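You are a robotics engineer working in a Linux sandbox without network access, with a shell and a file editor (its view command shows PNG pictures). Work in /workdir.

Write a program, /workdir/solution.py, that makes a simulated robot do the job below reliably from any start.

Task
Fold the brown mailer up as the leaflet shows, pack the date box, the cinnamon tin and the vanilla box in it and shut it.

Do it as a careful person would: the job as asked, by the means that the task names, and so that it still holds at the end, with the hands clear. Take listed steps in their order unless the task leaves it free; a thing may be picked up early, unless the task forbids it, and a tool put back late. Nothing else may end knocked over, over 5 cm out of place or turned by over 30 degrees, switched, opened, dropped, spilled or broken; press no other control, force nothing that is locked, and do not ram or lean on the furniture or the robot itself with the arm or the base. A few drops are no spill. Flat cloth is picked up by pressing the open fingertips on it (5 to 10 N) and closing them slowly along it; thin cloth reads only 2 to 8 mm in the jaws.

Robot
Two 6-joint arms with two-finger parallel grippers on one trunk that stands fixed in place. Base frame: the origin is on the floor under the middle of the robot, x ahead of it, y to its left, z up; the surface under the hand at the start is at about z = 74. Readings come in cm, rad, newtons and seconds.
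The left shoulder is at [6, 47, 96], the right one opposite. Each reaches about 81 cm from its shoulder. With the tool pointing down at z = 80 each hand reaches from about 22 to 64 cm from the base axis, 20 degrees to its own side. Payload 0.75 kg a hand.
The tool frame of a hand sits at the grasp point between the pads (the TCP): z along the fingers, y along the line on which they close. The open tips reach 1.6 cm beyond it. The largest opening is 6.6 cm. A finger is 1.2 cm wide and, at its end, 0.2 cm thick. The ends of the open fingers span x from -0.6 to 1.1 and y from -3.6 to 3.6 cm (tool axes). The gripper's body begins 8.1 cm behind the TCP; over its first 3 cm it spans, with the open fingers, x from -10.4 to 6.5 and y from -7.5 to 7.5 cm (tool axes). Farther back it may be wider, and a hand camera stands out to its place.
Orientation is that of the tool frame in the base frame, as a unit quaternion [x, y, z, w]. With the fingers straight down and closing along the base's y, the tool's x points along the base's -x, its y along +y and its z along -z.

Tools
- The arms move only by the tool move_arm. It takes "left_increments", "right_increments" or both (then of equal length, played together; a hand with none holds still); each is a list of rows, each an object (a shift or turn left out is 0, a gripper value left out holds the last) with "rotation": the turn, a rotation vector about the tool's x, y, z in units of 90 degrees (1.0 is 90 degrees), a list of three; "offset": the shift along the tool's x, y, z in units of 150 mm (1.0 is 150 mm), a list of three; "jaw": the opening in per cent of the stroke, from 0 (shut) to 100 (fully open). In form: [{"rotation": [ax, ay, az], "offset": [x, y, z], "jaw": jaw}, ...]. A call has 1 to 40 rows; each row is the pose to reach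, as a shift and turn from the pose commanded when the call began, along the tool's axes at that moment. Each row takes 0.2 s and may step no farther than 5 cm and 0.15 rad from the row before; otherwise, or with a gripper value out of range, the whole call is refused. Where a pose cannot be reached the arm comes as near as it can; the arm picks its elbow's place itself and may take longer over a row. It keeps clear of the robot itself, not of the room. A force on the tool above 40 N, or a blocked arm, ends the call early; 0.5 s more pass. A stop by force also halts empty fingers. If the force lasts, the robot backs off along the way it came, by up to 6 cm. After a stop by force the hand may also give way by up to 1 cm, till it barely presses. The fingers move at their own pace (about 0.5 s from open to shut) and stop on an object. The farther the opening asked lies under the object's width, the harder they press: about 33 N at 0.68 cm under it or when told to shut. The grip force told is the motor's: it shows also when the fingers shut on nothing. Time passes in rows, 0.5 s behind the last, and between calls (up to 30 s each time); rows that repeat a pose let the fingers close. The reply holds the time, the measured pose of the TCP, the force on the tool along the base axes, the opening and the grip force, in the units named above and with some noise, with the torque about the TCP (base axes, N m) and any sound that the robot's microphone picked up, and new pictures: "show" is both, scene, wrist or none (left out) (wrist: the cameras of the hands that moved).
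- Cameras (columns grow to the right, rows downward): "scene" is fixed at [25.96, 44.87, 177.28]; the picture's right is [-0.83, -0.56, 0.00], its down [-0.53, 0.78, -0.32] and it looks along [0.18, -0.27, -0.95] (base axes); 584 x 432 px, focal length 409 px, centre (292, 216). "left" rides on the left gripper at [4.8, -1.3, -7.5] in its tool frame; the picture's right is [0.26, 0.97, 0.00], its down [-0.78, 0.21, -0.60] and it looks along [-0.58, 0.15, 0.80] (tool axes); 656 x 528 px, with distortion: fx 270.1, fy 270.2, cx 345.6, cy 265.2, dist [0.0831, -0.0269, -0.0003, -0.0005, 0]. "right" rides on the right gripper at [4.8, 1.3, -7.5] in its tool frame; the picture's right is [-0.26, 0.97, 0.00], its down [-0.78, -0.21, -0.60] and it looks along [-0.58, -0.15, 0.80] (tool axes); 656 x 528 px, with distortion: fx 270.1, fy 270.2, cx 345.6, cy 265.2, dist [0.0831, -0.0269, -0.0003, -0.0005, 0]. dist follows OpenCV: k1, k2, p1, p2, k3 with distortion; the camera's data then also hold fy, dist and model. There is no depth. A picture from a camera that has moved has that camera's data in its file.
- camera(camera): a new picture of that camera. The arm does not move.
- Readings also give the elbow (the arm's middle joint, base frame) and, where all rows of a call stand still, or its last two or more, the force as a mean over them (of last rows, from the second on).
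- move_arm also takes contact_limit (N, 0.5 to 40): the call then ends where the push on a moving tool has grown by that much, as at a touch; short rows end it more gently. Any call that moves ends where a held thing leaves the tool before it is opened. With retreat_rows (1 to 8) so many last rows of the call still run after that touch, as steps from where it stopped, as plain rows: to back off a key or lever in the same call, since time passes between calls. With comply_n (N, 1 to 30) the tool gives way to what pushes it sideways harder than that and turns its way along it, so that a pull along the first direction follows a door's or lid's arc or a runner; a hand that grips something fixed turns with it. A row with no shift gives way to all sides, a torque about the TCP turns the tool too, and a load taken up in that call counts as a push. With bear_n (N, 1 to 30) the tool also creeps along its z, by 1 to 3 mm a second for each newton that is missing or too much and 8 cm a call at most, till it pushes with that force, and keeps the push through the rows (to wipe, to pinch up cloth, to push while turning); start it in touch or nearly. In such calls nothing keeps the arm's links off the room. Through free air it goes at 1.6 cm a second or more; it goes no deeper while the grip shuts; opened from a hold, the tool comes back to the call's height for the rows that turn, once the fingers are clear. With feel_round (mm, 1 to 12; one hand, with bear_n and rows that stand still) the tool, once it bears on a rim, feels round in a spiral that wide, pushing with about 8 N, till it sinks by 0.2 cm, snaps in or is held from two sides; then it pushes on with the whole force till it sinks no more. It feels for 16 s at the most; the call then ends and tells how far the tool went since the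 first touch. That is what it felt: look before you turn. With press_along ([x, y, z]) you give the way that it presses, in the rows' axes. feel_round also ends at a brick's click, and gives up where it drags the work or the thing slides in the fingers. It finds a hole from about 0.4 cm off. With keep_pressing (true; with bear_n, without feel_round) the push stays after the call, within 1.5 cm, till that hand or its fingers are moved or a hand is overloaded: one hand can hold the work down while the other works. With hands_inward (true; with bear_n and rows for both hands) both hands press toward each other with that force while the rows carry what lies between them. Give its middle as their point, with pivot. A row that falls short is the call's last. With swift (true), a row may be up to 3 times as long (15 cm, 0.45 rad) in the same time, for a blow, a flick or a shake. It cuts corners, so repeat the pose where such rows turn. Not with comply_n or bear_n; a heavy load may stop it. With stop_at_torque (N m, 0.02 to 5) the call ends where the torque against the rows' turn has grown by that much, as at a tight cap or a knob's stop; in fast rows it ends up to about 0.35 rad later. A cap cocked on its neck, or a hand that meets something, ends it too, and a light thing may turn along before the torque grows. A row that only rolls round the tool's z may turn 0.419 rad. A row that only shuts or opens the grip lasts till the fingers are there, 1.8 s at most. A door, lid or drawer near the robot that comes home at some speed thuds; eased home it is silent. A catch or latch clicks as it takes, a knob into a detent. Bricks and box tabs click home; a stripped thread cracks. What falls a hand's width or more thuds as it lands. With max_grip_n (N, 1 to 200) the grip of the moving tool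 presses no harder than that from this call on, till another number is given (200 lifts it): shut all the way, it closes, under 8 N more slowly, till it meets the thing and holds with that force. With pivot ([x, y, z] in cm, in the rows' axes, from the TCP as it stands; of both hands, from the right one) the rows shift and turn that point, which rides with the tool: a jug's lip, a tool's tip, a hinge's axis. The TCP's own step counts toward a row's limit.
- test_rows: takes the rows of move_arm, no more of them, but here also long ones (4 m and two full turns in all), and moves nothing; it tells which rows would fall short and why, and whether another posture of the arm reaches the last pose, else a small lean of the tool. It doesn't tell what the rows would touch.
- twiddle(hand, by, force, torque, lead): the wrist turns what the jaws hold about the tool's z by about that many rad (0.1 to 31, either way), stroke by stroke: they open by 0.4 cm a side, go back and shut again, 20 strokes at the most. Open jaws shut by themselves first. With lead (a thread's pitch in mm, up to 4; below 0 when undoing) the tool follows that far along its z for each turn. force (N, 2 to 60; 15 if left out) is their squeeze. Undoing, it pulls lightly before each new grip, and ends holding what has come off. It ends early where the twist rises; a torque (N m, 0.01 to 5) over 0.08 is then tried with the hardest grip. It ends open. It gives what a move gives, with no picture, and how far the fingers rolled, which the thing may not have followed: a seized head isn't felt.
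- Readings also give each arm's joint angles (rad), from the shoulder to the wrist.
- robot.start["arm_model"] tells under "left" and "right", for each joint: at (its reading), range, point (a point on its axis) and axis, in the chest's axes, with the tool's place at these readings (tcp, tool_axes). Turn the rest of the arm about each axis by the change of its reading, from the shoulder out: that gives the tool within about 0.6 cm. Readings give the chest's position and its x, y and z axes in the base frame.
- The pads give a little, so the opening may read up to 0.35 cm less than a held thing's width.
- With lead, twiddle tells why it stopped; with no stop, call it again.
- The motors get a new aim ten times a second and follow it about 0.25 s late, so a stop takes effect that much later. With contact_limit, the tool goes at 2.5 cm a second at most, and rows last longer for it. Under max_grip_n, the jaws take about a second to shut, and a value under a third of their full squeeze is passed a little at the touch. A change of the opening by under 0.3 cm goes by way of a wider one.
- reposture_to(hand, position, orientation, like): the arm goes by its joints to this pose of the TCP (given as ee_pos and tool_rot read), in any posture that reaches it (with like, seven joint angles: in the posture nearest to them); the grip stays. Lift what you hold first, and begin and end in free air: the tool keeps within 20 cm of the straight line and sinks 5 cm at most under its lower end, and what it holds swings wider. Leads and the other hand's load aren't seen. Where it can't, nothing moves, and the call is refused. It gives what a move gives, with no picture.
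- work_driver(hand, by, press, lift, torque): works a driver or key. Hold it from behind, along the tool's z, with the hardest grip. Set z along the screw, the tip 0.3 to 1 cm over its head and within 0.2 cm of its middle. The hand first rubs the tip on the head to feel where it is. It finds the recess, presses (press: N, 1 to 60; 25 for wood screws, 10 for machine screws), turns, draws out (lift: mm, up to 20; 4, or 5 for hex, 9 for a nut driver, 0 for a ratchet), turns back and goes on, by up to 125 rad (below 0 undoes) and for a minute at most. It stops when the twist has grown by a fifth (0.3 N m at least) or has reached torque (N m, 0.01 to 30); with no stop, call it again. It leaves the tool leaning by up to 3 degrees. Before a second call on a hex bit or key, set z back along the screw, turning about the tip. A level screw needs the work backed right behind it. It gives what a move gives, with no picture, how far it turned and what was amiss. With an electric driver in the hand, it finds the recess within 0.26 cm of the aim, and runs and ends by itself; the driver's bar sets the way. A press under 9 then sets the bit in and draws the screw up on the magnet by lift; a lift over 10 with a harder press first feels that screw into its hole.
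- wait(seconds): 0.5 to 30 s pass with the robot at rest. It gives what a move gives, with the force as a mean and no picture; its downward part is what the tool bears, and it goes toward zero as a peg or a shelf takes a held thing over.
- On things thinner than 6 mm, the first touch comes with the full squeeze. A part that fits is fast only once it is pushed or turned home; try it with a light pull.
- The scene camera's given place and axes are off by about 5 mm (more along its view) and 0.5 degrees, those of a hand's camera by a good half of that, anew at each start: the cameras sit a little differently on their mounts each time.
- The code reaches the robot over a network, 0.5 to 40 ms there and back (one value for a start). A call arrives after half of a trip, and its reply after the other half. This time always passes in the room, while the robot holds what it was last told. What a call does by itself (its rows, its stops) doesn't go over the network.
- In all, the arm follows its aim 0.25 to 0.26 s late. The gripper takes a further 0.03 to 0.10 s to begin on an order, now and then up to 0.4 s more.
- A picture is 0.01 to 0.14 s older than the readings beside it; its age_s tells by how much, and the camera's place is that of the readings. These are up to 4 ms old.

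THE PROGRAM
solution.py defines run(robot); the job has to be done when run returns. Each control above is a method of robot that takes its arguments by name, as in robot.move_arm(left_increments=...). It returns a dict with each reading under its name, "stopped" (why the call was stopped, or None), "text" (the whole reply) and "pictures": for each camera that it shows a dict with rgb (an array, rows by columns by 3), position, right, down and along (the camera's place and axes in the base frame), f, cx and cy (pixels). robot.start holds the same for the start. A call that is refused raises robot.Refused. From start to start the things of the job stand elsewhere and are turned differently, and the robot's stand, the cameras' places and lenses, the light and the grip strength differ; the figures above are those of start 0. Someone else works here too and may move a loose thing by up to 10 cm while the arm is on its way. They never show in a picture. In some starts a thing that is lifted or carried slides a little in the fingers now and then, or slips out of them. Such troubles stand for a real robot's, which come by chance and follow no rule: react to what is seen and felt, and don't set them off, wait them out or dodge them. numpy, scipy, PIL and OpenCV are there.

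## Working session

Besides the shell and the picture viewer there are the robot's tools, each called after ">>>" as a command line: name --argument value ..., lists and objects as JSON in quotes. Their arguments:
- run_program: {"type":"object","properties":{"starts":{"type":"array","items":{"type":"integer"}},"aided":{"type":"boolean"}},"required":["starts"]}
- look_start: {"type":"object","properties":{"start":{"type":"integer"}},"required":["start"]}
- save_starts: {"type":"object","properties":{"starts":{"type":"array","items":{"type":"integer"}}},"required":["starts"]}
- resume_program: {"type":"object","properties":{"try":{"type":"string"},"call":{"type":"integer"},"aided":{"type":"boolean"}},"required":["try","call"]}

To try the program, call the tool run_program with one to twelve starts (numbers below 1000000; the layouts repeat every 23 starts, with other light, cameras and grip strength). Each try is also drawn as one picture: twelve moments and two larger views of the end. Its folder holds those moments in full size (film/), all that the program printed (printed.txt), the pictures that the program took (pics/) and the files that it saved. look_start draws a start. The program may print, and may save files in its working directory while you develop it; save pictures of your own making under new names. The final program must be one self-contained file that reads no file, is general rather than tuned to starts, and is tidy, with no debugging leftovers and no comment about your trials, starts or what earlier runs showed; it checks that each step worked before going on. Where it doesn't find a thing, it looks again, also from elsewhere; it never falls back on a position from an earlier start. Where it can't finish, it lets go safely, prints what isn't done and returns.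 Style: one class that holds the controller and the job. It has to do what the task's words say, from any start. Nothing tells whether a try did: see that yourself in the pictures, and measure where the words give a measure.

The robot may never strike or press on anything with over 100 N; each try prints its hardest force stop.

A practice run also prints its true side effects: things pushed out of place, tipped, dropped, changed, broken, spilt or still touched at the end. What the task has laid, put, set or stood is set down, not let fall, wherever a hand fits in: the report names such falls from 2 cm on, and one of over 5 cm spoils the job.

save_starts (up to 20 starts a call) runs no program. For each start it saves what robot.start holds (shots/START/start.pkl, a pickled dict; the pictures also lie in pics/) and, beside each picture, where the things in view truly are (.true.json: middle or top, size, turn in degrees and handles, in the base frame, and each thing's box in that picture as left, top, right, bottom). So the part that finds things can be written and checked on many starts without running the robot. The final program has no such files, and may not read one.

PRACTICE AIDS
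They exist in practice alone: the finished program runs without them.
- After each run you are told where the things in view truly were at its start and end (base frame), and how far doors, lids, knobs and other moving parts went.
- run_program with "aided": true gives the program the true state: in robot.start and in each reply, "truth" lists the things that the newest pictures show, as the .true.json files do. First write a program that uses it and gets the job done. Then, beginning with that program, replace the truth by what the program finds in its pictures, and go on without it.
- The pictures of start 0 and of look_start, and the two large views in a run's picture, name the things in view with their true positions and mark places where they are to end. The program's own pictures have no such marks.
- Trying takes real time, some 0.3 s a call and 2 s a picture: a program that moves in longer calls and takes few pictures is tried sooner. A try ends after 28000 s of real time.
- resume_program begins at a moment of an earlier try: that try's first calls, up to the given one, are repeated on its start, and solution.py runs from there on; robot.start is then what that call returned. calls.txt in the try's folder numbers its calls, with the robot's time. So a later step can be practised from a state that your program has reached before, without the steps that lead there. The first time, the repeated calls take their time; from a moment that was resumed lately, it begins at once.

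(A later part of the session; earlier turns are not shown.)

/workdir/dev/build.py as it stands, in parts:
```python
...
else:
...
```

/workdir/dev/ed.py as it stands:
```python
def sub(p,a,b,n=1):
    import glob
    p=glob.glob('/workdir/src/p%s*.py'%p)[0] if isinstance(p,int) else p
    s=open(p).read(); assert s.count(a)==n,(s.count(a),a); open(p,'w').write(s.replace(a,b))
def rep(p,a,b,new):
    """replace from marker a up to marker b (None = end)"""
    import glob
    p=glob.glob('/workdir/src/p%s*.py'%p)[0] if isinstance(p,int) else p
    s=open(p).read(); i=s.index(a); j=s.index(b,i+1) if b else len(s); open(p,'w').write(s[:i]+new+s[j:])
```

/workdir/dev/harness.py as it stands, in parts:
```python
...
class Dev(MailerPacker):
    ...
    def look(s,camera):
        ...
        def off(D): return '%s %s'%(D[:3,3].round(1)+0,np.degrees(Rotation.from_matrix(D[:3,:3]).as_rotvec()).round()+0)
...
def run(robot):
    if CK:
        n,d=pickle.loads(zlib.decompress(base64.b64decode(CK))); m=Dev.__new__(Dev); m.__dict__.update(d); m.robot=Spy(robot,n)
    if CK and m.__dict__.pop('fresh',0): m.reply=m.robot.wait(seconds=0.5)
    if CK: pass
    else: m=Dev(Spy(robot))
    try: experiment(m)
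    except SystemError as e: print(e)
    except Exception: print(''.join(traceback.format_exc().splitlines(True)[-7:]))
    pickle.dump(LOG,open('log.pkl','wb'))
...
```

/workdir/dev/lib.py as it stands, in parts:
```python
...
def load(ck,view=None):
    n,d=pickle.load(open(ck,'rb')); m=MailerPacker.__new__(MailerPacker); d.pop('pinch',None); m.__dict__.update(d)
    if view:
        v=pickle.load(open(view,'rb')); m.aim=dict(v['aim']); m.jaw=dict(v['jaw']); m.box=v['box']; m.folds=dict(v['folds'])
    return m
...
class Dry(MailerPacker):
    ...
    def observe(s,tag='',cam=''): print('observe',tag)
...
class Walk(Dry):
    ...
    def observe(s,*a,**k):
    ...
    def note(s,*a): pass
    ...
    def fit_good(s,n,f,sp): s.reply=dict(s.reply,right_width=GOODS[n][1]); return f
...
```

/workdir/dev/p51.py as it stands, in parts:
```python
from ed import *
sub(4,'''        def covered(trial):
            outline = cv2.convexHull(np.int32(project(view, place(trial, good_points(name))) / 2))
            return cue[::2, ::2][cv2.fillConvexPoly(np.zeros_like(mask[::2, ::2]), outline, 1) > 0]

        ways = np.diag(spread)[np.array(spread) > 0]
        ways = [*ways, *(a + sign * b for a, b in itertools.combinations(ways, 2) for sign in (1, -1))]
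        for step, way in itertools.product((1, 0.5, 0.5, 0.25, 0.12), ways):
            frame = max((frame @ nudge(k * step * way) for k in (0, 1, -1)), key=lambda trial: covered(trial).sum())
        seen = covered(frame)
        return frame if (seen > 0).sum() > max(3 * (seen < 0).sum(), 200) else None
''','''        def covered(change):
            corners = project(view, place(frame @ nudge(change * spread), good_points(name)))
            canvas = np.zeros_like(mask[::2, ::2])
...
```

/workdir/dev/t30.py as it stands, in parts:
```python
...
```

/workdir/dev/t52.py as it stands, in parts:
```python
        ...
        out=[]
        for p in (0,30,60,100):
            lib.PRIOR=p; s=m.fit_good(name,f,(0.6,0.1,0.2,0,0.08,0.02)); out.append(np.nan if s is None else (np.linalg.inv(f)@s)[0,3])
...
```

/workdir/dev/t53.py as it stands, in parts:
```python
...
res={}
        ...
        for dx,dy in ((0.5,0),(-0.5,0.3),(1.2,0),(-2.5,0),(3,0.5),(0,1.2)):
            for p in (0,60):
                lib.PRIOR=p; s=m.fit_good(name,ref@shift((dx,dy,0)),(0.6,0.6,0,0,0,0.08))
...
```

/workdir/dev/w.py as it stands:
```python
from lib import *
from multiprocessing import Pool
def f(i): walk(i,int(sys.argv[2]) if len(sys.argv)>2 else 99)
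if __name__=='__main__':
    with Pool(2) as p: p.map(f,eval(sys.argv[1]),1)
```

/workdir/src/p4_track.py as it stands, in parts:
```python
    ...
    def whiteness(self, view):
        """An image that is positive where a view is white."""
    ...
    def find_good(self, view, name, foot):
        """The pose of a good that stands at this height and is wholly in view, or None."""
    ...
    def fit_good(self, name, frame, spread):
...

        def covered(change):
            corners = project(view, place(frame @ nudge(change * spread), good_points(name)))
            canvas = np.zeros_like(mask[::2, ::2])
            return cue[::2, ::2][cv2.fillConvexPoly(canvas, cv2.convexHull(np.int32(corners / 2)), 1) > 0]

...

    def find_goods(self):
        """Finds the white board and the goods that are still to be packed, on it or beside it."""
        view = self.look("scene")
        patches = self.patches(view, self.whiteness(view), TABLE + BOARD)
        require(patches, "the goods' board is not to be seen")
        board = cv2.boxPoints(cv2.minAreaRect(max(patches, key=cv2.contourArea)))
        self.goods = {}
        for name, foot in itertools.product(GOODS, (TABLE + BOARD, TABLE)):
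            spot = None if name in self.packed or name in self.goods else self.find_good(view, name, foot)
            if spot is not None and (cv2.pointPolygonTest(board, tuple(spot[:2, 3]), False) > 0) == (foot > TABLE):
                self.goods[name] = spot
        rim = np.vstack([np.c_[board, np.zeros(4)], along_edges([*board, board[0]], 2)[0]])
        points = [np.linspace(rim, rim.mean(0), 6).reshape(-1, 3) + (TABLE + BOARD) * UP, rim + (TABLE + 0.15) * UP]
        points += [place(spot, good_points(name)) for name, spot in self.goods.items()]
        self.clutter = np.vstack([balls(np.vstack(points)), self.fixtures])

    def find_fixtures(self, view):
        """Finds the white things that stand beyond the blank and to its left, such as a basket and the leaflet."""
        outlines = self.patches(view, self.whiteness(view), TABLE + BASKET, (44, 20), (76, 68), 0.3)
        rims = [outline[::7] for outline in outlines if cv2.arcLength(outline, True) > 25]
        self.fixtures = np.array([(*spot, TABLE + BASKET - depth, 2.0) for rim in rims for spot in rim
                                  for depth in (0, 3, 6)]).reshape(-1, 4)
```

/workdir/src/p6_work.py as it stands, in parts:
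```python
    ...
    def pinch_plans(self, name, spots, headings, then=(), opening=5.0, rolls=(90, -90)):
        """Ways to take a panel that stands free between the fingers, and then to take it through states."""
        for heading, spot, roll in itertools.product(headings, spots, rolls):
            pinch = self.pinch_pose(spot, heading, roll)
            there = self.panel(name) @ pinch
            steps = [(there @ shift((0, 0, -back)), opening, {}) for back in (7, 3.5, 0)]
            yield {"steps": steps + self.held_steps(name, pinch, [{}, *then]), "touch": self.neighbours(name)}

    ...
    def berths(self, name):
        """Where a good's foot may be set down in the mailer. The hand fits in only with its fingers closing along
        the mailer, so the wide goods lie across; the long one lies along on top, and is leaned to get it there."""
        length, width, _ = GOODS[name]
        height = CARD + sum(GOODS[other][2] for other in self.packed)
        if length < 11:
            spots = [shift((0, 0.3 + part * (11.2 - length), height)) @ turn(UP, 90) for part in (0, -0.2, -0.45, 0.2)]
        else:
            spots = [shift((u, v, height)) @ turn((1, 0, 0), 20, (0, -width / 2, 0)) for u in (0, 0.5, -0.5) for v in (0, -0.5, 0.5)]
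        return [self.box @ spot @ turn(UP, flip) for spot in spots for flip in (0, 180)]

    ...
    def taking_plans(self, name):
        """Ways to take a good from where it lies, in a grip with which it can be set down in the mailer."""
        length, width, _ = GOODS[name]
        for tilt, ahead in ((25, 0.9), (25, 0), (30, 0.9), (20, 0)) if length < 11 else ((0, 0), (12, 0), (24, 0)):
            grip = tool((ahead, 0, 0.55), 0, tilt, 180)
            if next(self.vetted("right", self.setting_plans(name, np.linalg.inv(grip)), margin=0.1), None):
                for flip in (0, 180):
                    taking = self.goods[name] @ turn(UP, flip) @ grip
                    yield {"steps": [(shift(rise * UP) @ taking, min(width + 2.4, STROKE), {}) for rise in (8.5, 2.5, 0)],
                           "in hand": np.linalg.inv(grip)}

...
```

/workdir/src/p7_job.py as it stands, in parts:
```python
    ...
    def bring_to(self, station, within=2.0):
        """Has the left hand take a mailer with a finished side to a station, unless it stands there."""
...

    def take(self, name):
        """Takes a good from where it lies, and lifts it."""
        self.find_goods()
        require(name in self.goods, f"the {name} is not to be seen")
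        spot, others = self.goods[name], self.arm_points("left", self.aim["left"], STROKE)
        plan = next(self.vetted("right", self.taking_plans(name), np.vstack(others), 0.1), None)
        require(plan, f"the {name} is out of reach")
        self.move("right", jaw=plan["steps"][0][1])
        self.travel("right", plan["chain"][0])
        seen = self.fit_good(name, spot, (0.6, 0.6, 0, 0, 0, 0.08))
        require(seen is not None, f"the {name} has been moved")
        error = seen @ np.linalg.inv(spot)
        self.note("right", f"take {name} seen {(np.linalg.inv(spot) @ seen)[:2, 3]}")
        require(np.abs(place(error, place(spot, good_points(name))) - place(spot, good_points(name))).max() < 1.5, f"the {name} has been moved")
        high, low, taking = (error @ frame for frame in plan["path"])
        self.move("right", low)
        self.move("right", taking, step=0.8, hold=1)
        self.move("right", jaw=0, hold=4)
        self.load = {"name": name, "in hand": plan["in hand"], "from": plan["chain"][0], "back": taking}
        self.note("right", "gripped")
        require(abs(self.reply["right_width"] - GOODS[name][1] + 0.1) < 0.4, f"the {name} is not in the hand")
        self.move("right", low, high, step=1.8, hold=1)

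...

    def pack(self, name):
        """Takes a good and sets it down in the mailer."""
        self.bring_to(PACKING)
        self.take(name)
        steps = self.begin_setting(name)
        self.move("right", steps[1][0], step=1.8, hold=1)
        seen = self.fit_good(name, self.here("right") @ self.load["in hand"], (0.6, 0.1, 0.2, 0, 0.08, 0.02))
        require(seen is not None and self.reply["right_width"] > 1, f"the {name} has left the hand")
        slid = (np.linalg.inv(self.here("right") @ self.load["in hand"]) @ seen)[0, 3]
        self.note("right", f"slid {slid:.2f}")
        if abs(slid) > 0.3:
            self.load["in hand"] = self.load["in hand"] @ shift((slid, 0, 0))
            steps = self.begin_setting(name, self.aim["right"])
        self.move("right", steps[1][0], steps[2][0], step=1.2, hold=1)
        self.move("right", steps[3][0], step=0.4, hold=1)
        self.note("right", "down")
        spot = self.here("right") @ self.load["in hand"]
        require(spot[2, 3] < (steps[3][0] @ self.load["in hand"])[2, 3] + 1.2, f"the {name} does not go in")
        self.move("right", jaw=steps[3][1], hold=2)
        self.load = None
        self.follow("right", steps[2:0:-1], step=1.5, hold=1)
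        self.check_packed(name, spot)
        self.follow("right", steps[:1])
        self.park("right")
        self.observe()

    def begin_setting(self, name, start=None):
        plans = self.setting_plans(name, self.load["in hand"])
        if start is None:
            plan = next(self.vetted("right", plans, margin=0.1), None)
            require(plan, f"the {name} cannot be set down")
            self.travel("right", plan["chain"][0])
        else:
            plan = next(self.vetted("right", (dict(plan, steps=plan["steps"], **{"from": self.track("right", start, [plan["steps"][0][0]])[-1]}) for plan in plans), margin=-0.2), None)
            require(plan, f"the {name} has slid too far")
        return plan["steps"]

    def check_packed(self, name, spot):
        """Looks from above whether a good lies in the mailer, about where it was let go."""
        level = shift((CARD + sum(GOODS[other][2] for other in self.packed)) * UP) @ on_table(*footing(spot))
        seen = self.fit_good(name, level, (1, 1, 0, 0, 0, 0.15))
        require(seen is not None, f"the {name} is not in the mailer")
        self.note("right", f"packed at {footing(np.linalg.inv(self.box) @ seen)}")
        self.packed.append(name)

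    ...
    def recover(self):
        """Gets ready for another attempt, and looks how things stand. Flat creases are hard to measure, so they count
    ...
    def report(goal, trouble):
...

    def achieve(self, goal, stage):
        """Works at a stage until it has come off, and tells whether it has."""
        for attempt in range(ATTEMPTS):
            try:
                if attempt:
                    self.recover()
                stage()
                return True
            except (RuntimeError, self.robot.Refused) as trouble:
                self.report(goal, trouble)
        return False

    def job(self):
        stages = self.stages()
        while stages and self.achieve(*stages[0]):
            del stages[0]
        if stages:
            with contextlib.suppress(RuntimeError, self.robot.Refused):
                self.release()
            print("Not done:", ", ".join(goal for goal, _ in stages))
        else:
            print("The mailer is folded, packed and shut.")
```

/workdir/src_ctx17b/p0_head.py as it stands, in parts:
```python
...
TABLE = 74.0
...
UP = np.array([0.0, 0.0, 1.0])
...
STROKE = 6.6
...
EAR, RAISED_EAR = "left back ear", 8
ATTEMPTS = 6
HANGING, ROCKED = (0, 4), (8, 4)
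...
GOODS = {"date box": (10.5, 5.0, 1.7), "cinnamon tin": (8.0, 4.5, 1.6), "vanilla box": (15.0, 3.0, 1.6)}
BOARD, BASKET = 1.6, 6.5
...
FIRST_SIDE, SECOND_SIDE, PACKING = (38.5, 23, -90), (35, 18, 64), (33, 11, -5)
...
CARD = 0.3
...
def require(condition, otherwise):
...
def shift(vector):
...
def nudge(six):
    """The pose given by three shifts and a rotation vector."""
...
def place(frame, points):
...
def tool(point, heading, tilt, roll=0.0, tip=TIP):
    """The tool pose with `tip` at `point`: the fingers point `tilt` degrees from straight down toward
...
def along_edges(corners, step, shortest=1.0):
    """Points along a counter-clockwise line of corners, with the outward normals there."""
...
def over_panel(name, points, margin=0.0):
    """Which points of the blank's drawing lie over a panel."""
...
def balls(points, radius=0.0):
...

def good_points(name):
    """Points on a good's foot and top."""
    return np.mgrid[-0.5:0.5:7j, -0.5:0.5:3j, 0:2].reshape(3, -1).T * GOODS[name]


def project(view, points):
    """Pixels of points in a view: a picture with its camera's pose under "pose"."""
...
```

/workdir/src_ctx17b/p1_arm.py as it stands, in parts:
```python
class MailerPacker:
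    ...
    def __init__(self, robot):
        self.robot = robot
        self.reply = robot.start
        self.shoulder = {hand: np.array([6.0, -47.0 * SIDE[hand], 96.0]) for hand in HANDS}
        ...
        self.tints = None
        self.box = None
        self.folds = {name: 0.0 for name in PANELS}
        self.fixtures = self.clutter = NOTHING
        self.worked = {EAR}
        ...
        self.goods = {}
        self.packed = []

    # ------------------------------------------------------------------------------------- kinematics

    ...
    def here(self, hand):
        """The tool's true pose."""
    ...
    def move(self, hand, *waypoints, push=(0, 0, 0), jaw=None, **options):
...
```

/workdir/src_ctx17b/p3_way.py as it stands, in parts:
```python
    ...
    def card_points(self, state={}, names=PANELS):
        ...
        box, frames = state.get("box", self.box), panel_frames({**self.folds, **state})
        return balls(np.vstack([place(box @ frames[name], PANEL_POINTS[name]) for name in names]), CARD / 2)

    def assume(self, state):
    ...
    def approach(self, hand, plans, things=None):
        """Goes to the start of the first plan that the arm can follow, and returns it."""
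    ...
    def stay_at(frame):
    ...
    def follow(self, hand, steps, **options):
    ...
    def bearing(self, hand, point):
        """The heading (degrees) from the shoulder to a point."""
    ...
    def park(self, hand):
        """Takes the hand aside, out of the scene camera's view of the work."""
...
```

View /workdir/dev/v.png

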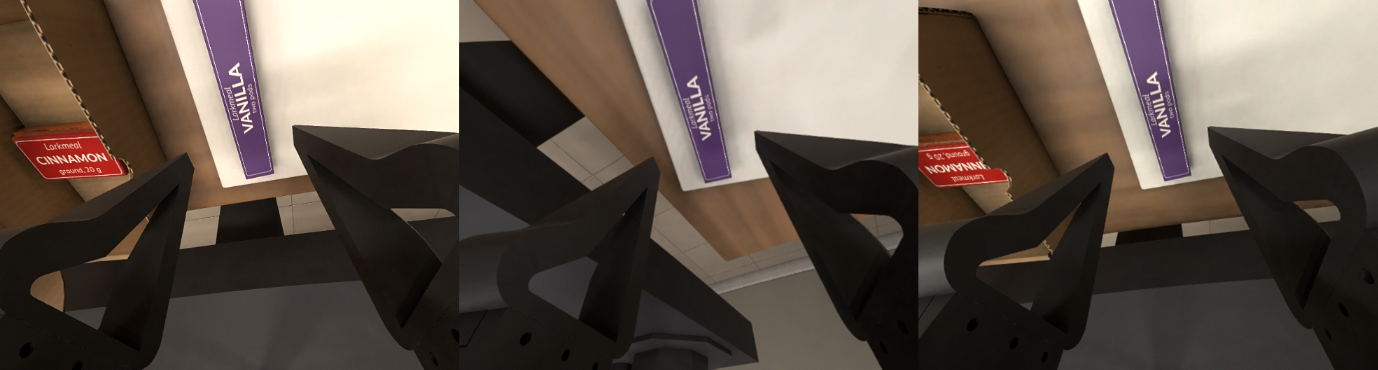

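```bash
cd /workdir/dev; python3 - <<'E'
from ed import *
rep(4,'        def covered(change):','    def find_goods(self):','''        def covered(trial):
            outline = cv2.convexHull(np.int32(16 * project(view, place(trial, good_points(name)))))
            return cue[cv2.fillConvexPoly(np.zeros_like(mask), outline, 1, shift=4) > 0]

        ways = np.diag(spread)[np.array(spread) > 0]
        ways = [*ways, *(a + sign * b for a, b in itertools.combinations(ways, 2) for sign in (1, -1))]
        for step, way in itertools.product((1, 1, 0.5, 0.5, 0.25, 0.12), ways):
            frame = max((frame @ nudge(k * step * way) for k in (0, 1, -1)), key=lambda trial: covered(trial).sum())
        seen = covered(frame)
        return frame if (seen > 0).sum() > max(3 * (seen < 0).sum(), 800) else None

''')
E
sed -i 's/(0,30,60,100)/(0,)/; s/out\[2\]/out[0]/' t52.py; sed -i 's/for p in (0,60)/for p in (0,)/' t53.py; time OMP_NUM_THREADS=1 python3 t52.py; OMP_NUM_THREADS=1 python3 t53.py | grep "vanilla\|3, 0.5"
```

```text
079_start101 415 vanilla box [ 0.02 -0.12  0.73] [-0.9]
079_start81 410 vanilla box [-0.13 -0.13  0.52] [-0.56]
079_start84 440 vanilla box [-0.45  0.05  0.85] [-1.35]
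079_start85 418 vanilla box [0.12 0.06 0.8 ] [-0.59]
079_start86 428 vanilla box [-0.21 -0.04  0.82] [-0.6]
079_start87 427 vanilla box [-0.17 -0.08  0.96] [-1.05]
079_start89 424 vanilla box [ 0.02 -0.04  0.92] [-0.23]
079_start90 448 vanilla box [-0.29 -0.03  0.87] [-1.12]
079_start91 474 vanilla box [ 0.31 -0.05  0.62] [-0.73]
079_start94 403 vanilla box [-0.31 -0.05  1.13] [-0.9]
063_start28 411 vanilla box [-0.12  0.03  0.75] [-0.6]
date box 12 true sd 0.18 rms [0.14] max [0.27]
cinnamon tin 11 true sd 0.23 rms [0.1] max [0.17]
vanilla box 11 true sd 0.21 rms [0.72] max [1.05]
('cinnamon tin', 3, 0.5, 0) [0.04 0.01 0.01 0.01 0.01 0.02]
('date box', 3, 0.5, 0) [0.02 0.01 0.02 0.01 0.05]
('vanilla box', -2.5, 0, 0) [0.18 0.04 0.04 0.48 0.11]
('vanilla box', -0.5, 0.3, 0) [0.03 0.05 0.05 0.02 0.05]
('vanilla box', 0, 1.2, 0) [0.1  0.05 0.07 0.03 0.05]
('vanilla box', 0.5, 0, 0) [0.02 0.02 0.03 0.05 0.03]
('vanilla box', 1.2, 0, 0) [0.   0.   0.07 0.   0.07]
('vanilla box', 3, 0.5, 0) [0.69 0.24 0.1  0.84 0.61]
real	0m16.983s
user	0m16.514s
sys	0m0.377s
```

```bash
cd /workdir; grep -l "held thing left" runs/*/log.txt | while read f; do echo $f; grep -B1 -A3 "held thing left" $f | cut -c1-170 | head -12; done | tail -70
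```

```text
!! [164] t=304 the left wall locked: stopped in row 5 (left hand): the held thing left the tool; the commanded pose is now the  (lock_side>roll_side)
== ck f164 call 164 t=304
runs/061_start7/log.txt
   [295] raise_flap (35.8 26.0 -99) moved [ 0.2 -0.2  0. ] [ 0.  0. -1.] Louter=44  ERR [-0.2  0.  -0.1] [0. 0. 0.] Router 1 not 9
   [308] STOPPED stopped in row 3 (left hand): the held thing left the tool; the commanded pose is now the measured one
   [312] rolled: clicks 0 l tip [-9.8 -0.3  4. ] err [0.2 0.7 0.4] F [ 2.3  2.9 -2.1] w 0.81
   [317] roll_side (36.0 26.6 -98) moved [-0.6  0.1  0. ] [0. 0. 1.] back=82 Louter=54 Ltop=58 Linner=43  ERR [-0.4  0.  -0.3] [ 0. -1.  0.] Lfrontear 90 not 99 Linner 73
!! [317] t=566 the left wall locked: the left wall is not locked (lock_side>roll_side)
--
   [321] recover (36.0 26.6 -98) moved [0. 0. 0.] [0. 0. 0.] front=92 back=82 flap=0 Lfrontear=94 Lbackear=95 Louter=53 Ltop=66 Linner=35 Lwing=2 Rfrontear=1 Rbackear=-10
   [331] STOPPED stopped in row 4 (left hand): the held thing left the tool; the commanded pose is now the measured one
   [338] rolled: clicks 0 l tip [-10.   -0.8   3.9] err [0.1 0.2 0.3] F [ 1.1  2.3 -1.2] w 0.0
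   [344] roll_side (35.7 26.4 -98) moved [ 0.2 -0.2  0. ] [0. 0. 0.] Louter=33 Ltop=90 Linner=99  ERR [-0.3 -0.1 -0.2] [1. 0. 0.] Lfrontear 45 not 94 Lbackear 81 not 95 R
!! [344] t=610 the left wall locked: the left wall is not locked (lock_side>roll_side)
runs/063_start50/log.txt
   [244] right_back (38.3 19.5 -96) moved [ 0.  -0.1  0. ] [0. 0. 0.] back=87  ERR [ 0.3 -0.1 -0.1] [0. 0. 0.] Lfrontear 90 not 95 Linner 80 not 21
   [249] STOPPED stopped in row 5 (left hand): the held thing left the tool; the commanded pose is now the measured one
   [258] STOPPED stopped in row 4 (left hand): the held thing left the tool; the commanded pose is now the measured one
   [263] rolled: clicks 0 l tip [-10.1  -0.5   4.6] err [-0.  1.  1.] F [-1.2  3.3  5.5] w 0.8
   [270] roll_side (38.5 19.5 -96) moved [0.  0.1 0. ] [0. 0. 0.] back=81 Louter=56 Ltop=6 Linner=97  ERR [ 0.1 -0.1  0. ] [0. 0. 0.] Lfrontear 90 not 95 Linner 74 not 97
!! [270] t=457 the left wall locked: the left wall is not locked (lock_side>roll_side)
--
   [286] right_back (38.4 19.4 -96) moved [0.1 0.  0. ] [0. 0. 0.] back=85  ERR [ 0.2 -0.1  0. ] [0. 0. 0.] Lfrontear 90 not 96 Linner 78 not 96
   [291] STOPPED stopped in row 5 (left hand): the held thing left the tool; the commanded pose is now the measured one
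   [303] rolled: clicks 0 l tip [-9.9 -1.2  3.9] err [0.2 0.3 0.3] F [ 0.1  2.6 -1.1] w 0.78
   [310] roll_side (38.6 19.3 -96) moved [0.1 0.2 0. ] [0. 0. 0.] Louter=48 Ltop=85 Linner=24  ERR [ 0.1 -0.1 -0.1] [0. 0. 0.] Lfrontear 90 not 96 Linner 74 not 24
!! [310] t=518 the left wall locked: the left wall is not locked (lock_side>roll_side)
runs/070_start70/log.txt
   [207] right_back (38.5 22.7 -96) moved [-0.2 -0.2  0. ] [0. 0. 1.] back=93
   [220] STOPPED stopped in row 4 (left hand): the held thing left the tool; the commanded pose is now the measured one
   [225] rolled: clicks 0 l tip [-9.9 -1.1  3.7] err [0.2 0.4 0.1] F [-0.1  2.  -1.9] w 0.79
   [230] roll_side (38.8 22.6 -97) moved [0.1 0.3 0. ] [ 0.  0. -1.] back=81 Louter=47 Ltop=87 Linner=16
!! [230] t=385 the left wall locked: the left wall is not locked (lock_side>roll_side)
runs/070_start73/log.txt
   [204] right_back (38.3 21.1 -97) moved [-0.1 -0.1  0. ] [0. 0. 0.] back=92
   [217] STOPPED stopped in row 3 (left hand): the held thing left the tool; the commanded pose is now the measured one
   [222] rolled: clicks 0 l tip [-10.   -1.2   3.8] err [0.1 0.3 0.2] F [ 1.1  1.8 -2.7] w 0.82
   [227] roll_side (38.6 21.2 -97) moved [-0.1  0.2  0. ] [0. 0. 0.] back=82 Louter=48 Ltop=86 Linner=19  ERR [ 0.   0.  -0.1] [0. 0. 0.] Lfrontear 90 not 96 Linner 73 no
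!! [227] t=387 the left wall locked: the left wall is not locked (lock_side>roll_side)
runs/070_start82/log.txt
   [191] raise_flap (38.8 22.5 -91) moved [0.3 0.2 0. ] [0. 0. 0.] Louter=44  ERR [-0.1 -0.1 -0.1] [0. 0. 1.] Lfrontear 95 not 101
   [197] STOPPED stopped in row 5 (left hand): the held thing left the tool; the commanded pose is now the measured one
   [204] heard: click, click
   [205] rolled: clicks 2 l tip [-10.1  -1.1   4. ] err [0.  0.4 0.4] F [-0.1  3.4 -1.3] w 0.86
   [211] roll_side (38.9 22.5 -91) moved [0.  0.1 0. ] [0. 0. 0.] Louter=89 Ltop=85 Linner=100  ERR [ 0.  -0.2  0. ] [0. 0. 1.] Lfrontear 90 not 101
--
   [270] raise_flap (34.6 17.8 64) moved [-0.3  0.1  0. ] [0. 0. 1.] Router=43
   [283] STOPPED stopped in row 4 (left hand): the held thing left the tool; the commanded pose is now the measured one
   [287] heard: click, click
   [288] rolled: clicks 0 l tip [10.3 -2.   3.9] err [ 0.2 -0.5  0.3] F [ 0.3 -2.4 -3.8] w 0.87
   [293] roll_side (34.6 18.0 62) moved [0.2 0.1 0. ] [ 0.  0. -1.] Router=90 Rtop=78 Rinner=100  ERR [0. 0. 0.] [0. 0. 0.] Rfrontear 90 not 95
runs/079_start91/log.txt
   [239] right_back (39.1 21.9 -93) moved [0.  0.1 0. ] [0. 0. 0.] back=87
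   [251] STOPPED stopped in row 4 (left hand): the held thing left the tool; the commanded pose is now the measured one
   [255] heard: click, click
   [256] rolled: clicks 0 l tip [-10.   -1.    3.7] err [0.  0.5 0.1] F [ 0.2  2.5 -3.3] w 0.84
   [263] observe_side (38.9 21.9 -92) moved [ 0.  -0.1  0. ] [0. 0. 1.]   ERR [ 0.2 -0.1  0. ] [0. 0. 0.] Lfrontear 90 not 94
--
   [427] gripped r tip [ 20.2 -30.7   2. ] err [-0.2  0.1 -0.1] F [3.3 0.6 6.1] w 4.39
   [428] STOPPED stopped in row 7 (right hand): the held thing left the tool; the commanded pose is now the measured one
!! [428] t=816 the cinnamon tin packed: stopped in row 7 (right hand): the held thing left the tool; the commanded pose is now the (pack>take)
== ck f428 call 428 t=816
   [436] recover (33.2 11.1 -4) moved [ 0.  -0.1  0. ] [0. 0. 0.] lid=-0 Lwing=86 Rwing=95
   [442] take cinnamon tin seen [0.1 0. ] r tip [ 19.3 -30.8  10.7] err [-0.2  0.2  0.1] F [-4.7 -2.3 -0.9] w 6.63
runs/079_start94/log.txt
   [191] raise_flap (38.9 22.4 -92) moved [0.6 0.6 0. ] [ 0.  0. -1.] back=84 Louter=42
   [197] STOPPED stopped in row 5 (left hand): the held thing left the tool; the commanded pose is now the measured one
   [203] heard: click, click
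   [204] rolled: clicks 2 l tip [-10.1  -1.    4. ] err [0.  0.5 0.4] F [-1.2  2.6 -1.6] w 0.83
   [211] observe_side (39.0 22.5 -92) moved [-0.1  0.1  0. ] [0. 0. 0.]   ERR [0.1 0.  0. ] [0. 0. 0.] Linner 105 not 100
```

```bash
cd /workdir/dev; cat > p52.py <<'E'
from ed import *
rep(4,'    def find_goods(self):','    def find_fixtures','''    def find_goods(self):
        """Finds the white board and the goods that the scene camera shows."""
        view = self.look("scene")
        patches = self.patches(view, self.whiteness(view), TABLE + BOARD)
        require(patches, "the goods' board is not to be seen")
        self.board = cv2.boxPoints(cv2.minAreaRect(max(patches, key=cv2.contourArea)))
        self.goods = {}
        self.spot_goods(view)

    def spot_goods(self, view):
        """Notes the goods that a view shows on the board or beside it, and with that what the arms must keep off."""
        for name, foot in itertools.product(GOODS, (TABLE + BOARD, TABLE)):
            spot = None if name in self.packed or name in self.goods else self.find_good(view, name, foot)
            if spot is not None and not over_panel("floor", (np.linalg.inv(self.box) @ spot)[:2, 3]):
                if (cv2.pointPolygonTest(self.board, tuple(spot[:2, 3]), False) > 0) == (foot > TABLE):
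                    self.goods[name] = spot
        rim = np.vstack([np.c_[self.board, np.zeros(4)], along_edges([*self.board, self.board[0]], 2)[0]])
        points = [np.linspace(rim, rim.mean(0), 6).reshape(-1, 3) + (TABLE + BOARD) * UP, rim + (TABLE + 0.15) * UP]
        points += [place(spot, good_points(name)) for name, spot in self.goods.items()]
        self.clutter = np.vstack([balls(np.vstack(points)), self.fixtures])

''')
sub(1,'''        self.box = None
''','''        self.box = self.board = None
''')
sub(1,'''        self.packed = []
''','''        self.packed = []
        self.brushing = 0.0
''')
sub(3,'''for name in names]), CARD / 2)
''','''for name in names]), CARD / 2 - self.brushing)
''')
sub(7,'''    def take(self, name):
        """Takes a good from where it lies, and lifts it."""
        self.find_goods()
        require(name in self.goods, f"the {name} is not to be seen")
''','''    def overlook(self, spot, rolls):
        """Takes the right hand to where its camera looks down on a spot (x, y) of the table."""
        spot = np.array([*spot, TABLE])
        self.move("right", jaw=STROKE)
        self.approach("right", (self.stay_at(tool(spot, self.bearing("right", spot), tilt, roll) @ shift((0, 0, -24)))
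                                for tilt, roll in itertools.product((10, 25, 40), rolls)))

    def seek(self, name):
        """Whether a good lies outside the mailer. If the scene camera does not show it, the right hand looks too."""
        self.find_goods()
        for roll in (0, 90, -90):
            if name not in self.goods:
                with contextlib.suppress(RuntimeError):
                    self.overlook(self.board.mean(0), [roll])
                    self.spot_goods(self.look("right"))
        return name in self.goods

    def take(self, name):
        """Takes a good from where it lies, and lifts it."""
''')
rep(7,'    def pack(self, name):','    def begin_setting','''    def set_down(self, name):
        """Sets the good that the right hand holds down in the mailer, and looks whether it lies there."""
        steps = self.begin_setting(name)
        self.move("right", steps[1][0], step=1.8, hold=1)
        seen = self.fit_good(name, self.here("right") @ self.load["in hand"], (0.6, 0.1, 0.2, 0, 0.08, 0.02))
        require(seen is not None and self.reply["right_width"] > 1, f"the {name} has left the hand")
        slid = (np.linalg.inv(self.here("right") @ self.load["in hand"]) @ seen)[0, 3]
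        self.note("right", f"slid {slid:.2f}")
        if abs(slid) > (0.3 if lies_across(name) else 2.0):
            self.load["in hand"] = self.load["in hand"] @ shift((slid, 0, 0))
            steps = self.begin_setting(name, self.aim["right"])
        self.move("right", steps[1][0], steps[2][0], step=1.2, hold=1)
        self.move("right", steps[3][0], step=0.4, hold=1)
        self.note("right", "down")
        spot = self.here("right") @ self.load["in hand"]
        require(spot[2, 3] < (steps[3][0] @ self.load["in hand"])[2, 3] + 1.2, f"the {name} does not go in")
        self.move("right", jaw=steps[3][1], hold=2)
        self.load = None
        self.follow("right", steps[2:0:-1], step=1.5, hold=1)
        self.check_packed(name, spot)
        self.follow("right", steps[:1])

    def pack(self, name):
        """Packs a good. One that is found nowhere else may have got into the mailer on an earlier attempt."""
        self.bring_to(PACKING)
        if name not in self.packed:
            if self.seek(name):
                self.take(name)
                self.set_down(name)
            else:
                self.overlook(place(self.box, (0, -3, 0))[:2], (180, 0, 90, -90))
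                self.check_packed(name, self.berths(name)[0])
        self.park("right")
        self.observe()

''')
sub(7,'''        """Looks from above whether a good lies in the mailer, about where it was let go."""''','''        """Looks from above whether a good lies in the mailer, about at this spot."""''')
sub(7,'''        require(seen is not None, f"the {name} is not in the mailer")
''','''        inside = seen is not None and over_panel("floor", (np.linalg.inv(self.box) @ seen)[:2, 3], -2)
        require(inside, f"the {name} is not to be seen in the mailer")
''')
sub(0,'''def good_points(name):''','''def lies_across(name):
    """Whether a good is short enough to lie across the mailer."""
    return GOODS[name][0] < 11


def good_points(name):''')
sub(6,'''        if length < 11:
''','''        if lies_across(name):
''')
sub(6,'''        length, width, _ = GOODS[name]
        for tilt, ahead in ((25, 0.9), (25, 0), (30, 0.9), (20, 0)) if length < 11 else ((0, 0), (12, 0), (24, 0)):
''','''        opening = min(GOODS[name][1] + 2.4, STROKE)
        grips = ((25, 0.9), (25, 0), (30, 0.9), (20, 0)) if lies_across(name) else ((0, 0), (12, 0), (24, 0))
        for tilt, ahead in grips:
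''')
sub(6,'''min(width + 2.4, STROKE), {})''','''opening, {})''')
rep(7,'    def achieve(self','    def job(self','''    def achieve(self, goal, stage):
        """Works at a stage until it has come off, and tells whether it has. Whenever the same trouble comes back,
        the hands may brush the card a little more."""
        troubles = []
        while len(troubles) < ATTEMPTS:
            self.brushing = min(0.5 * (len(troubles) - len(set(troubles))), 2.0)
            try:
                if troubles:
                    self.recover()
                stage()
                return True
            except (RuntimeError, self.robot.Refused) as trouble:
                self.report(goal, trouble)
                troubles.append(str(trouble))
        return False

''')
sub(0,'ATTEMPTS = 6','ATTEMPTS = 7')
E
python3 p52.py; sed -i "s/d.pop('pinch',None);/d.pop('pinch',None); d.setdefault('brushing',0.);/" lib.py; sed -i "s/m=Dev.__new__(Dev); m.__dict__.update(d)/m=Dev.__new__(Dev); m.brushing=0.; m.__dict__.update(d)/" harness.py; cat job.py; cat > e2.py <<'E'
def experiment(m):
    m.job()
UPTO=9
E
cd ..; python3 dev/build.py dev/e2.py runs/079_start88/ck_s7.pkl; cd dev;  (OMP_NUM_THREADS=1 timeout 570 python3 w.py "[3,12,13,14,15,16,17,18,19,20,21,22]" > w_a.txt 2>&1 &)
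```

```text
def experiment(m):
    m.job(); m.peek('end')
resume: try runs/079_start88 call 384
```

>>> resume_program --try "079_start88" --call 384 --aided true

```text
start 88: the program ran to its end; ended at 812 s after 51 calls; force stops 0; side effects: none; picture: runs/082_start88/film.png
truly, at the start (base frame, cm): brown mailer middle [37.5, 28.7, 74.1], turned -90.0 degrees; date box middle [44.6, -7.0, 76.4], turned 172.0 degrees; brown mailer inside top [37.9, 28.7, 74.3], turned -90.0 degrees; cinnamon tin middle [43.9, -15.5, 76.4], turned 175.0 degrees; vanilla box middle [43.3, -23.1, 76.4], turned 179.0 degrees; goods board middle [44.0, -15.0, 74.8], turned 175.0 degrees; brown mailer right inner wall middle [37.4, 6.8, 74.1], turned to 0.0 degrees (shut 90.0, open 0.0); brown mailer right wall top middle [37.4, 10.7, 74.1], turned to 0.0 degrees (shut 90.0, open 0.0); brown mailer back wall middle [47.3, 28.6, 74.1], turned to -0.0 degrees (shut 90.0, open 0.0); brown mailer left outer wall middle [37.6, 42.7, 74.1], turned to 0.0 degrees (shut 90.0, open 0.0); brown mailer right outer wall middle [37.4, 14.7, 74.1], turned to 0.0 degrees (shut 90.0, open 0.0); brown mailer left back ear middle [47.3, 41.4, 74.1], turned to 0.0 degrees (shut 90.0, open 0.0); brown mailer front wall middle [27.7, 28.7, 74.1], turned to 0.0 degrees (shut 90.0, open 0.0); brown mailer left wall top middle [37.7, 46.7, 74.1], turned to 0.0 degrees (shut 90.0, open 0.0); brown mailer right back ear middle [47.1, 15.8, 74.1], turned to 0.0 degrees (shut 90.0, open 0.0); brown mailer left front ear middle [28.0, 41.5, 74.1], turned to -0.0 degrees (shut 90.0, open 0.0)
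truly, at the end (base frame, cm): brown mailer middle [33.2, 11.1, 74.1], turned -3.0 degrees; date box middle [32.9, 10.7, 75.1], turned -93.0 degrees; cinnamon tin middle [32.9, 10.8, 76.8], turned 87.0 degrees; vanilla box middle [33.1, 10.3, 78.4], turned -3.0 degrees; brown mailer tuck flap middle [33.5, 16.8, 96.7], turned to -0.0 degrees (shut 90.0, open 0.0)
truly, parts that move: brown mailer right inner wall turns from 90 (shut) to 0 (open) degrees: 0 at the start, -0.8 to 107.6 on the way, 99 at the end; brown mailer right wall top turns from 90 (shut) to 0 (open) degrees: 0 at the start, -1 to 96.4 on the way, 80.3 at the end; brown mailer back wall turns from 90 (shut) to 0 (open) degrees: -0 at the start, -0.7 to 96.7 on the way, 90.8 at the end; brown mailer left outer wall turns from 90 (shut) to 0 (open) degrees: 0 at the start, -0.6 to 90.4 on the way, 89.7 at the end; brown mailer right outer wall turns from 90 (shut) to 0 (open) degrees: 0 at the start, -6.7 to 90.4 on the way, 89.7 at the end; brown mailer left back ear turns from 90 (shut) to 0 (open) degrees: 0 at the start, -65.6 to 155.2 on the way, 89.6 at the end; brown mailer front wall turns from 90 (shut) to 0 (open) degrees: 0 at the start, 0 to 91.5 on the way, 86.7 at the end; brown mailer left wall top turns from 90 (shut) to 0 (open) degrees: 0 at the start, 0 to 85.9 on the way, 77.1 at the end
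up to here
```

```bash
cd /workdir; cat runs/082_start88/log.txt | cut -c1-170; cat dev/w_a.txt; ls runs/082_start88/pics | tail -20
```

```text
   [392] take cinnamon tin seen [0.1 0.1] r tip [ 11.5 -25.4  10.8] err [0.1 0.  0.1] F [-4.8 -2.6  0.4] w 6.62
   [395] gripped r tip [ 11.3 -25.7   2.1] err [-0.  -0.2 -0. ] F [-1.5 -1.9  3.2] w 4.4
   [401] slid 0.00 r tip [ 0.   1.2 10.7] err [0.  0.  0.2] F [-3.2 -4.7  0. ] w 4.4
   [403] down r tip [0.  1.2 2.5] err [ 0.  -0.  -0.1] F [ 0.2 -0.9  2. ] w 4.4
   [406] packed at [-0.1  0.3  1.5] r tip [-0.1  1.2 10. ] err [-0.1 -0.  -0.5] F [-0.4 -0.1 -2.7] w 5.1
   [411] pack (33.2 10.5 -3) moved [ 0.3 -0.1  0. ] [0. 0. 0.] 
== ck s8 call 411 t=782
   [416] take vanilla box seen [0.4 0. ] r tip [ 11.9 -33.1  10.7] err [-0.1  0.1  0. ] F [-2.5 -1.6  0.2] w 5.42
   [419] gripped r tip [ 11.6 -33.1   2.1] err [-0.  -0.  -0.1] F [-0.1 -0.3  2.7] w 2.8
   [425] slid -0.90 r tip [ 0.1 -0.3 10.6] err [ 0.1 -0.   0.1] F [-3.5 -4.4 -0.7] w 2.8
   [427] down r tip [ 0.  -0.3  4.7] err [ 0.  -0.   0.1] F [1.  0.7 1. ] w 2.8
   [430] packed at [-0.1 -0.1  0. ] r tip [-0.  -0.3 10.1] err [-0.  -0.  -0.4] F [-0.1  0.3 -1.7] w 3.62
   [435] pack (33.2 10.4 -3) moved [ 0.  -0.1  0. ] [0. 0. 0.] 
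== ck s9 call 435 t=812
12 (34 25 -87) | (36 24 -100) 2s | (38 24 -90) 4s | (35 18 64) 2s | 4 1s | 5 1s | (33 11 -5) 1s | 7 1s | 8 1s | 9 2s
 3 (28 23 -86) | (36 23 -100) 2s | (38 23 -84) 9s | (35 18 64) 2s | 4 1s | 5 1s | (33 11 -5) 2s | 7 1s | 8 0s | 9 1s
13 (38 11 -59) | (36 23 -100) 3s | (38 23 -90) 5s | (35 18 64) 3s | 4 1s | 5 1s | (33 11 -5) 1s | 7 1s | 8 1s | 9 2s
14 (34 20 -79) | (36 23 -100) 2s | (38 23 -90) 4s | (35 18 64) 2s | 4 0s | 5 1s | (33 11 -5) 1s | 7 1s | 8 1s | 9 2s
16 (34 32 -114) | (36 24 -106) 4s | (36 29 -96) 5s | (35 18 64) 2s | 4 1s | 5 1s | (33 12 -5) 1s | 7 1s | 8 0s | 9 1s
15 (44 28 -32) | (36 24 -100) 9s | (38 23 -90) 5s | (35 18 64) 3s | 4 1s | 5 1s | (33 11 -5) 2s | 7 1s | 8 0s | 9 2s
17 (38 22 -66) | (36 23 -100) 2s | (38 23 -90) 5s | (35 18 64) 3s | 4 1s | 5 1s | (33 11 -5) 2s | 7 1s | 8 0s | 9 1s
18 (34 29 -57) | (36 23 -100) 2s | (38 23 -90) 5s | (35 18 64) 3s | 4 1s | 5 1s | (33 11 -5) 2s | 7 1s | 8 1s | 9 1s
19 (38 29 -90) | (36 26 -106) 2s | (38 26 -90) 6s | (35 18 64) 3s | 4 1s | 5 1s | (33 11 -5) 2s | 7 1s | 8 1s | 9 2s
20 (41 30 -54) | (36 23 -100) 5s | (38 23 -90) 6s | (35 18 64) 3s | 4 1s | 5 1s | (33 11 -5) 1s | 7 1s | 8 1s | 9 1s
21 (50 31 6) | (36 26 -106) 4s | (38 27 -90) 6s | (35 18 64) 2s | 4 0s | 5 1s | (33 11 -5) 1s | 7 1s | 8 1s | 9 2s
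22 (33 22 -86) | (36 23 -100) 2s | (38 23 -90) 7s | (35 18 64) 2s | 4 0s | 5 1s | (33 11 -5) 1s | 7 1s | 8 0s | 9 1s
441_right.json
441_right.png
444_right.json
444_right.png
453_right.json
453_right.png
458_right.json
458_right.png
463_scene.json
463_scene.png
464_scene.json
464_scene.png
468_right.json
468_right.png
477_right.json
477_right.png
482_right.json
482_right.png
487_scene.json
487_scene.png
```

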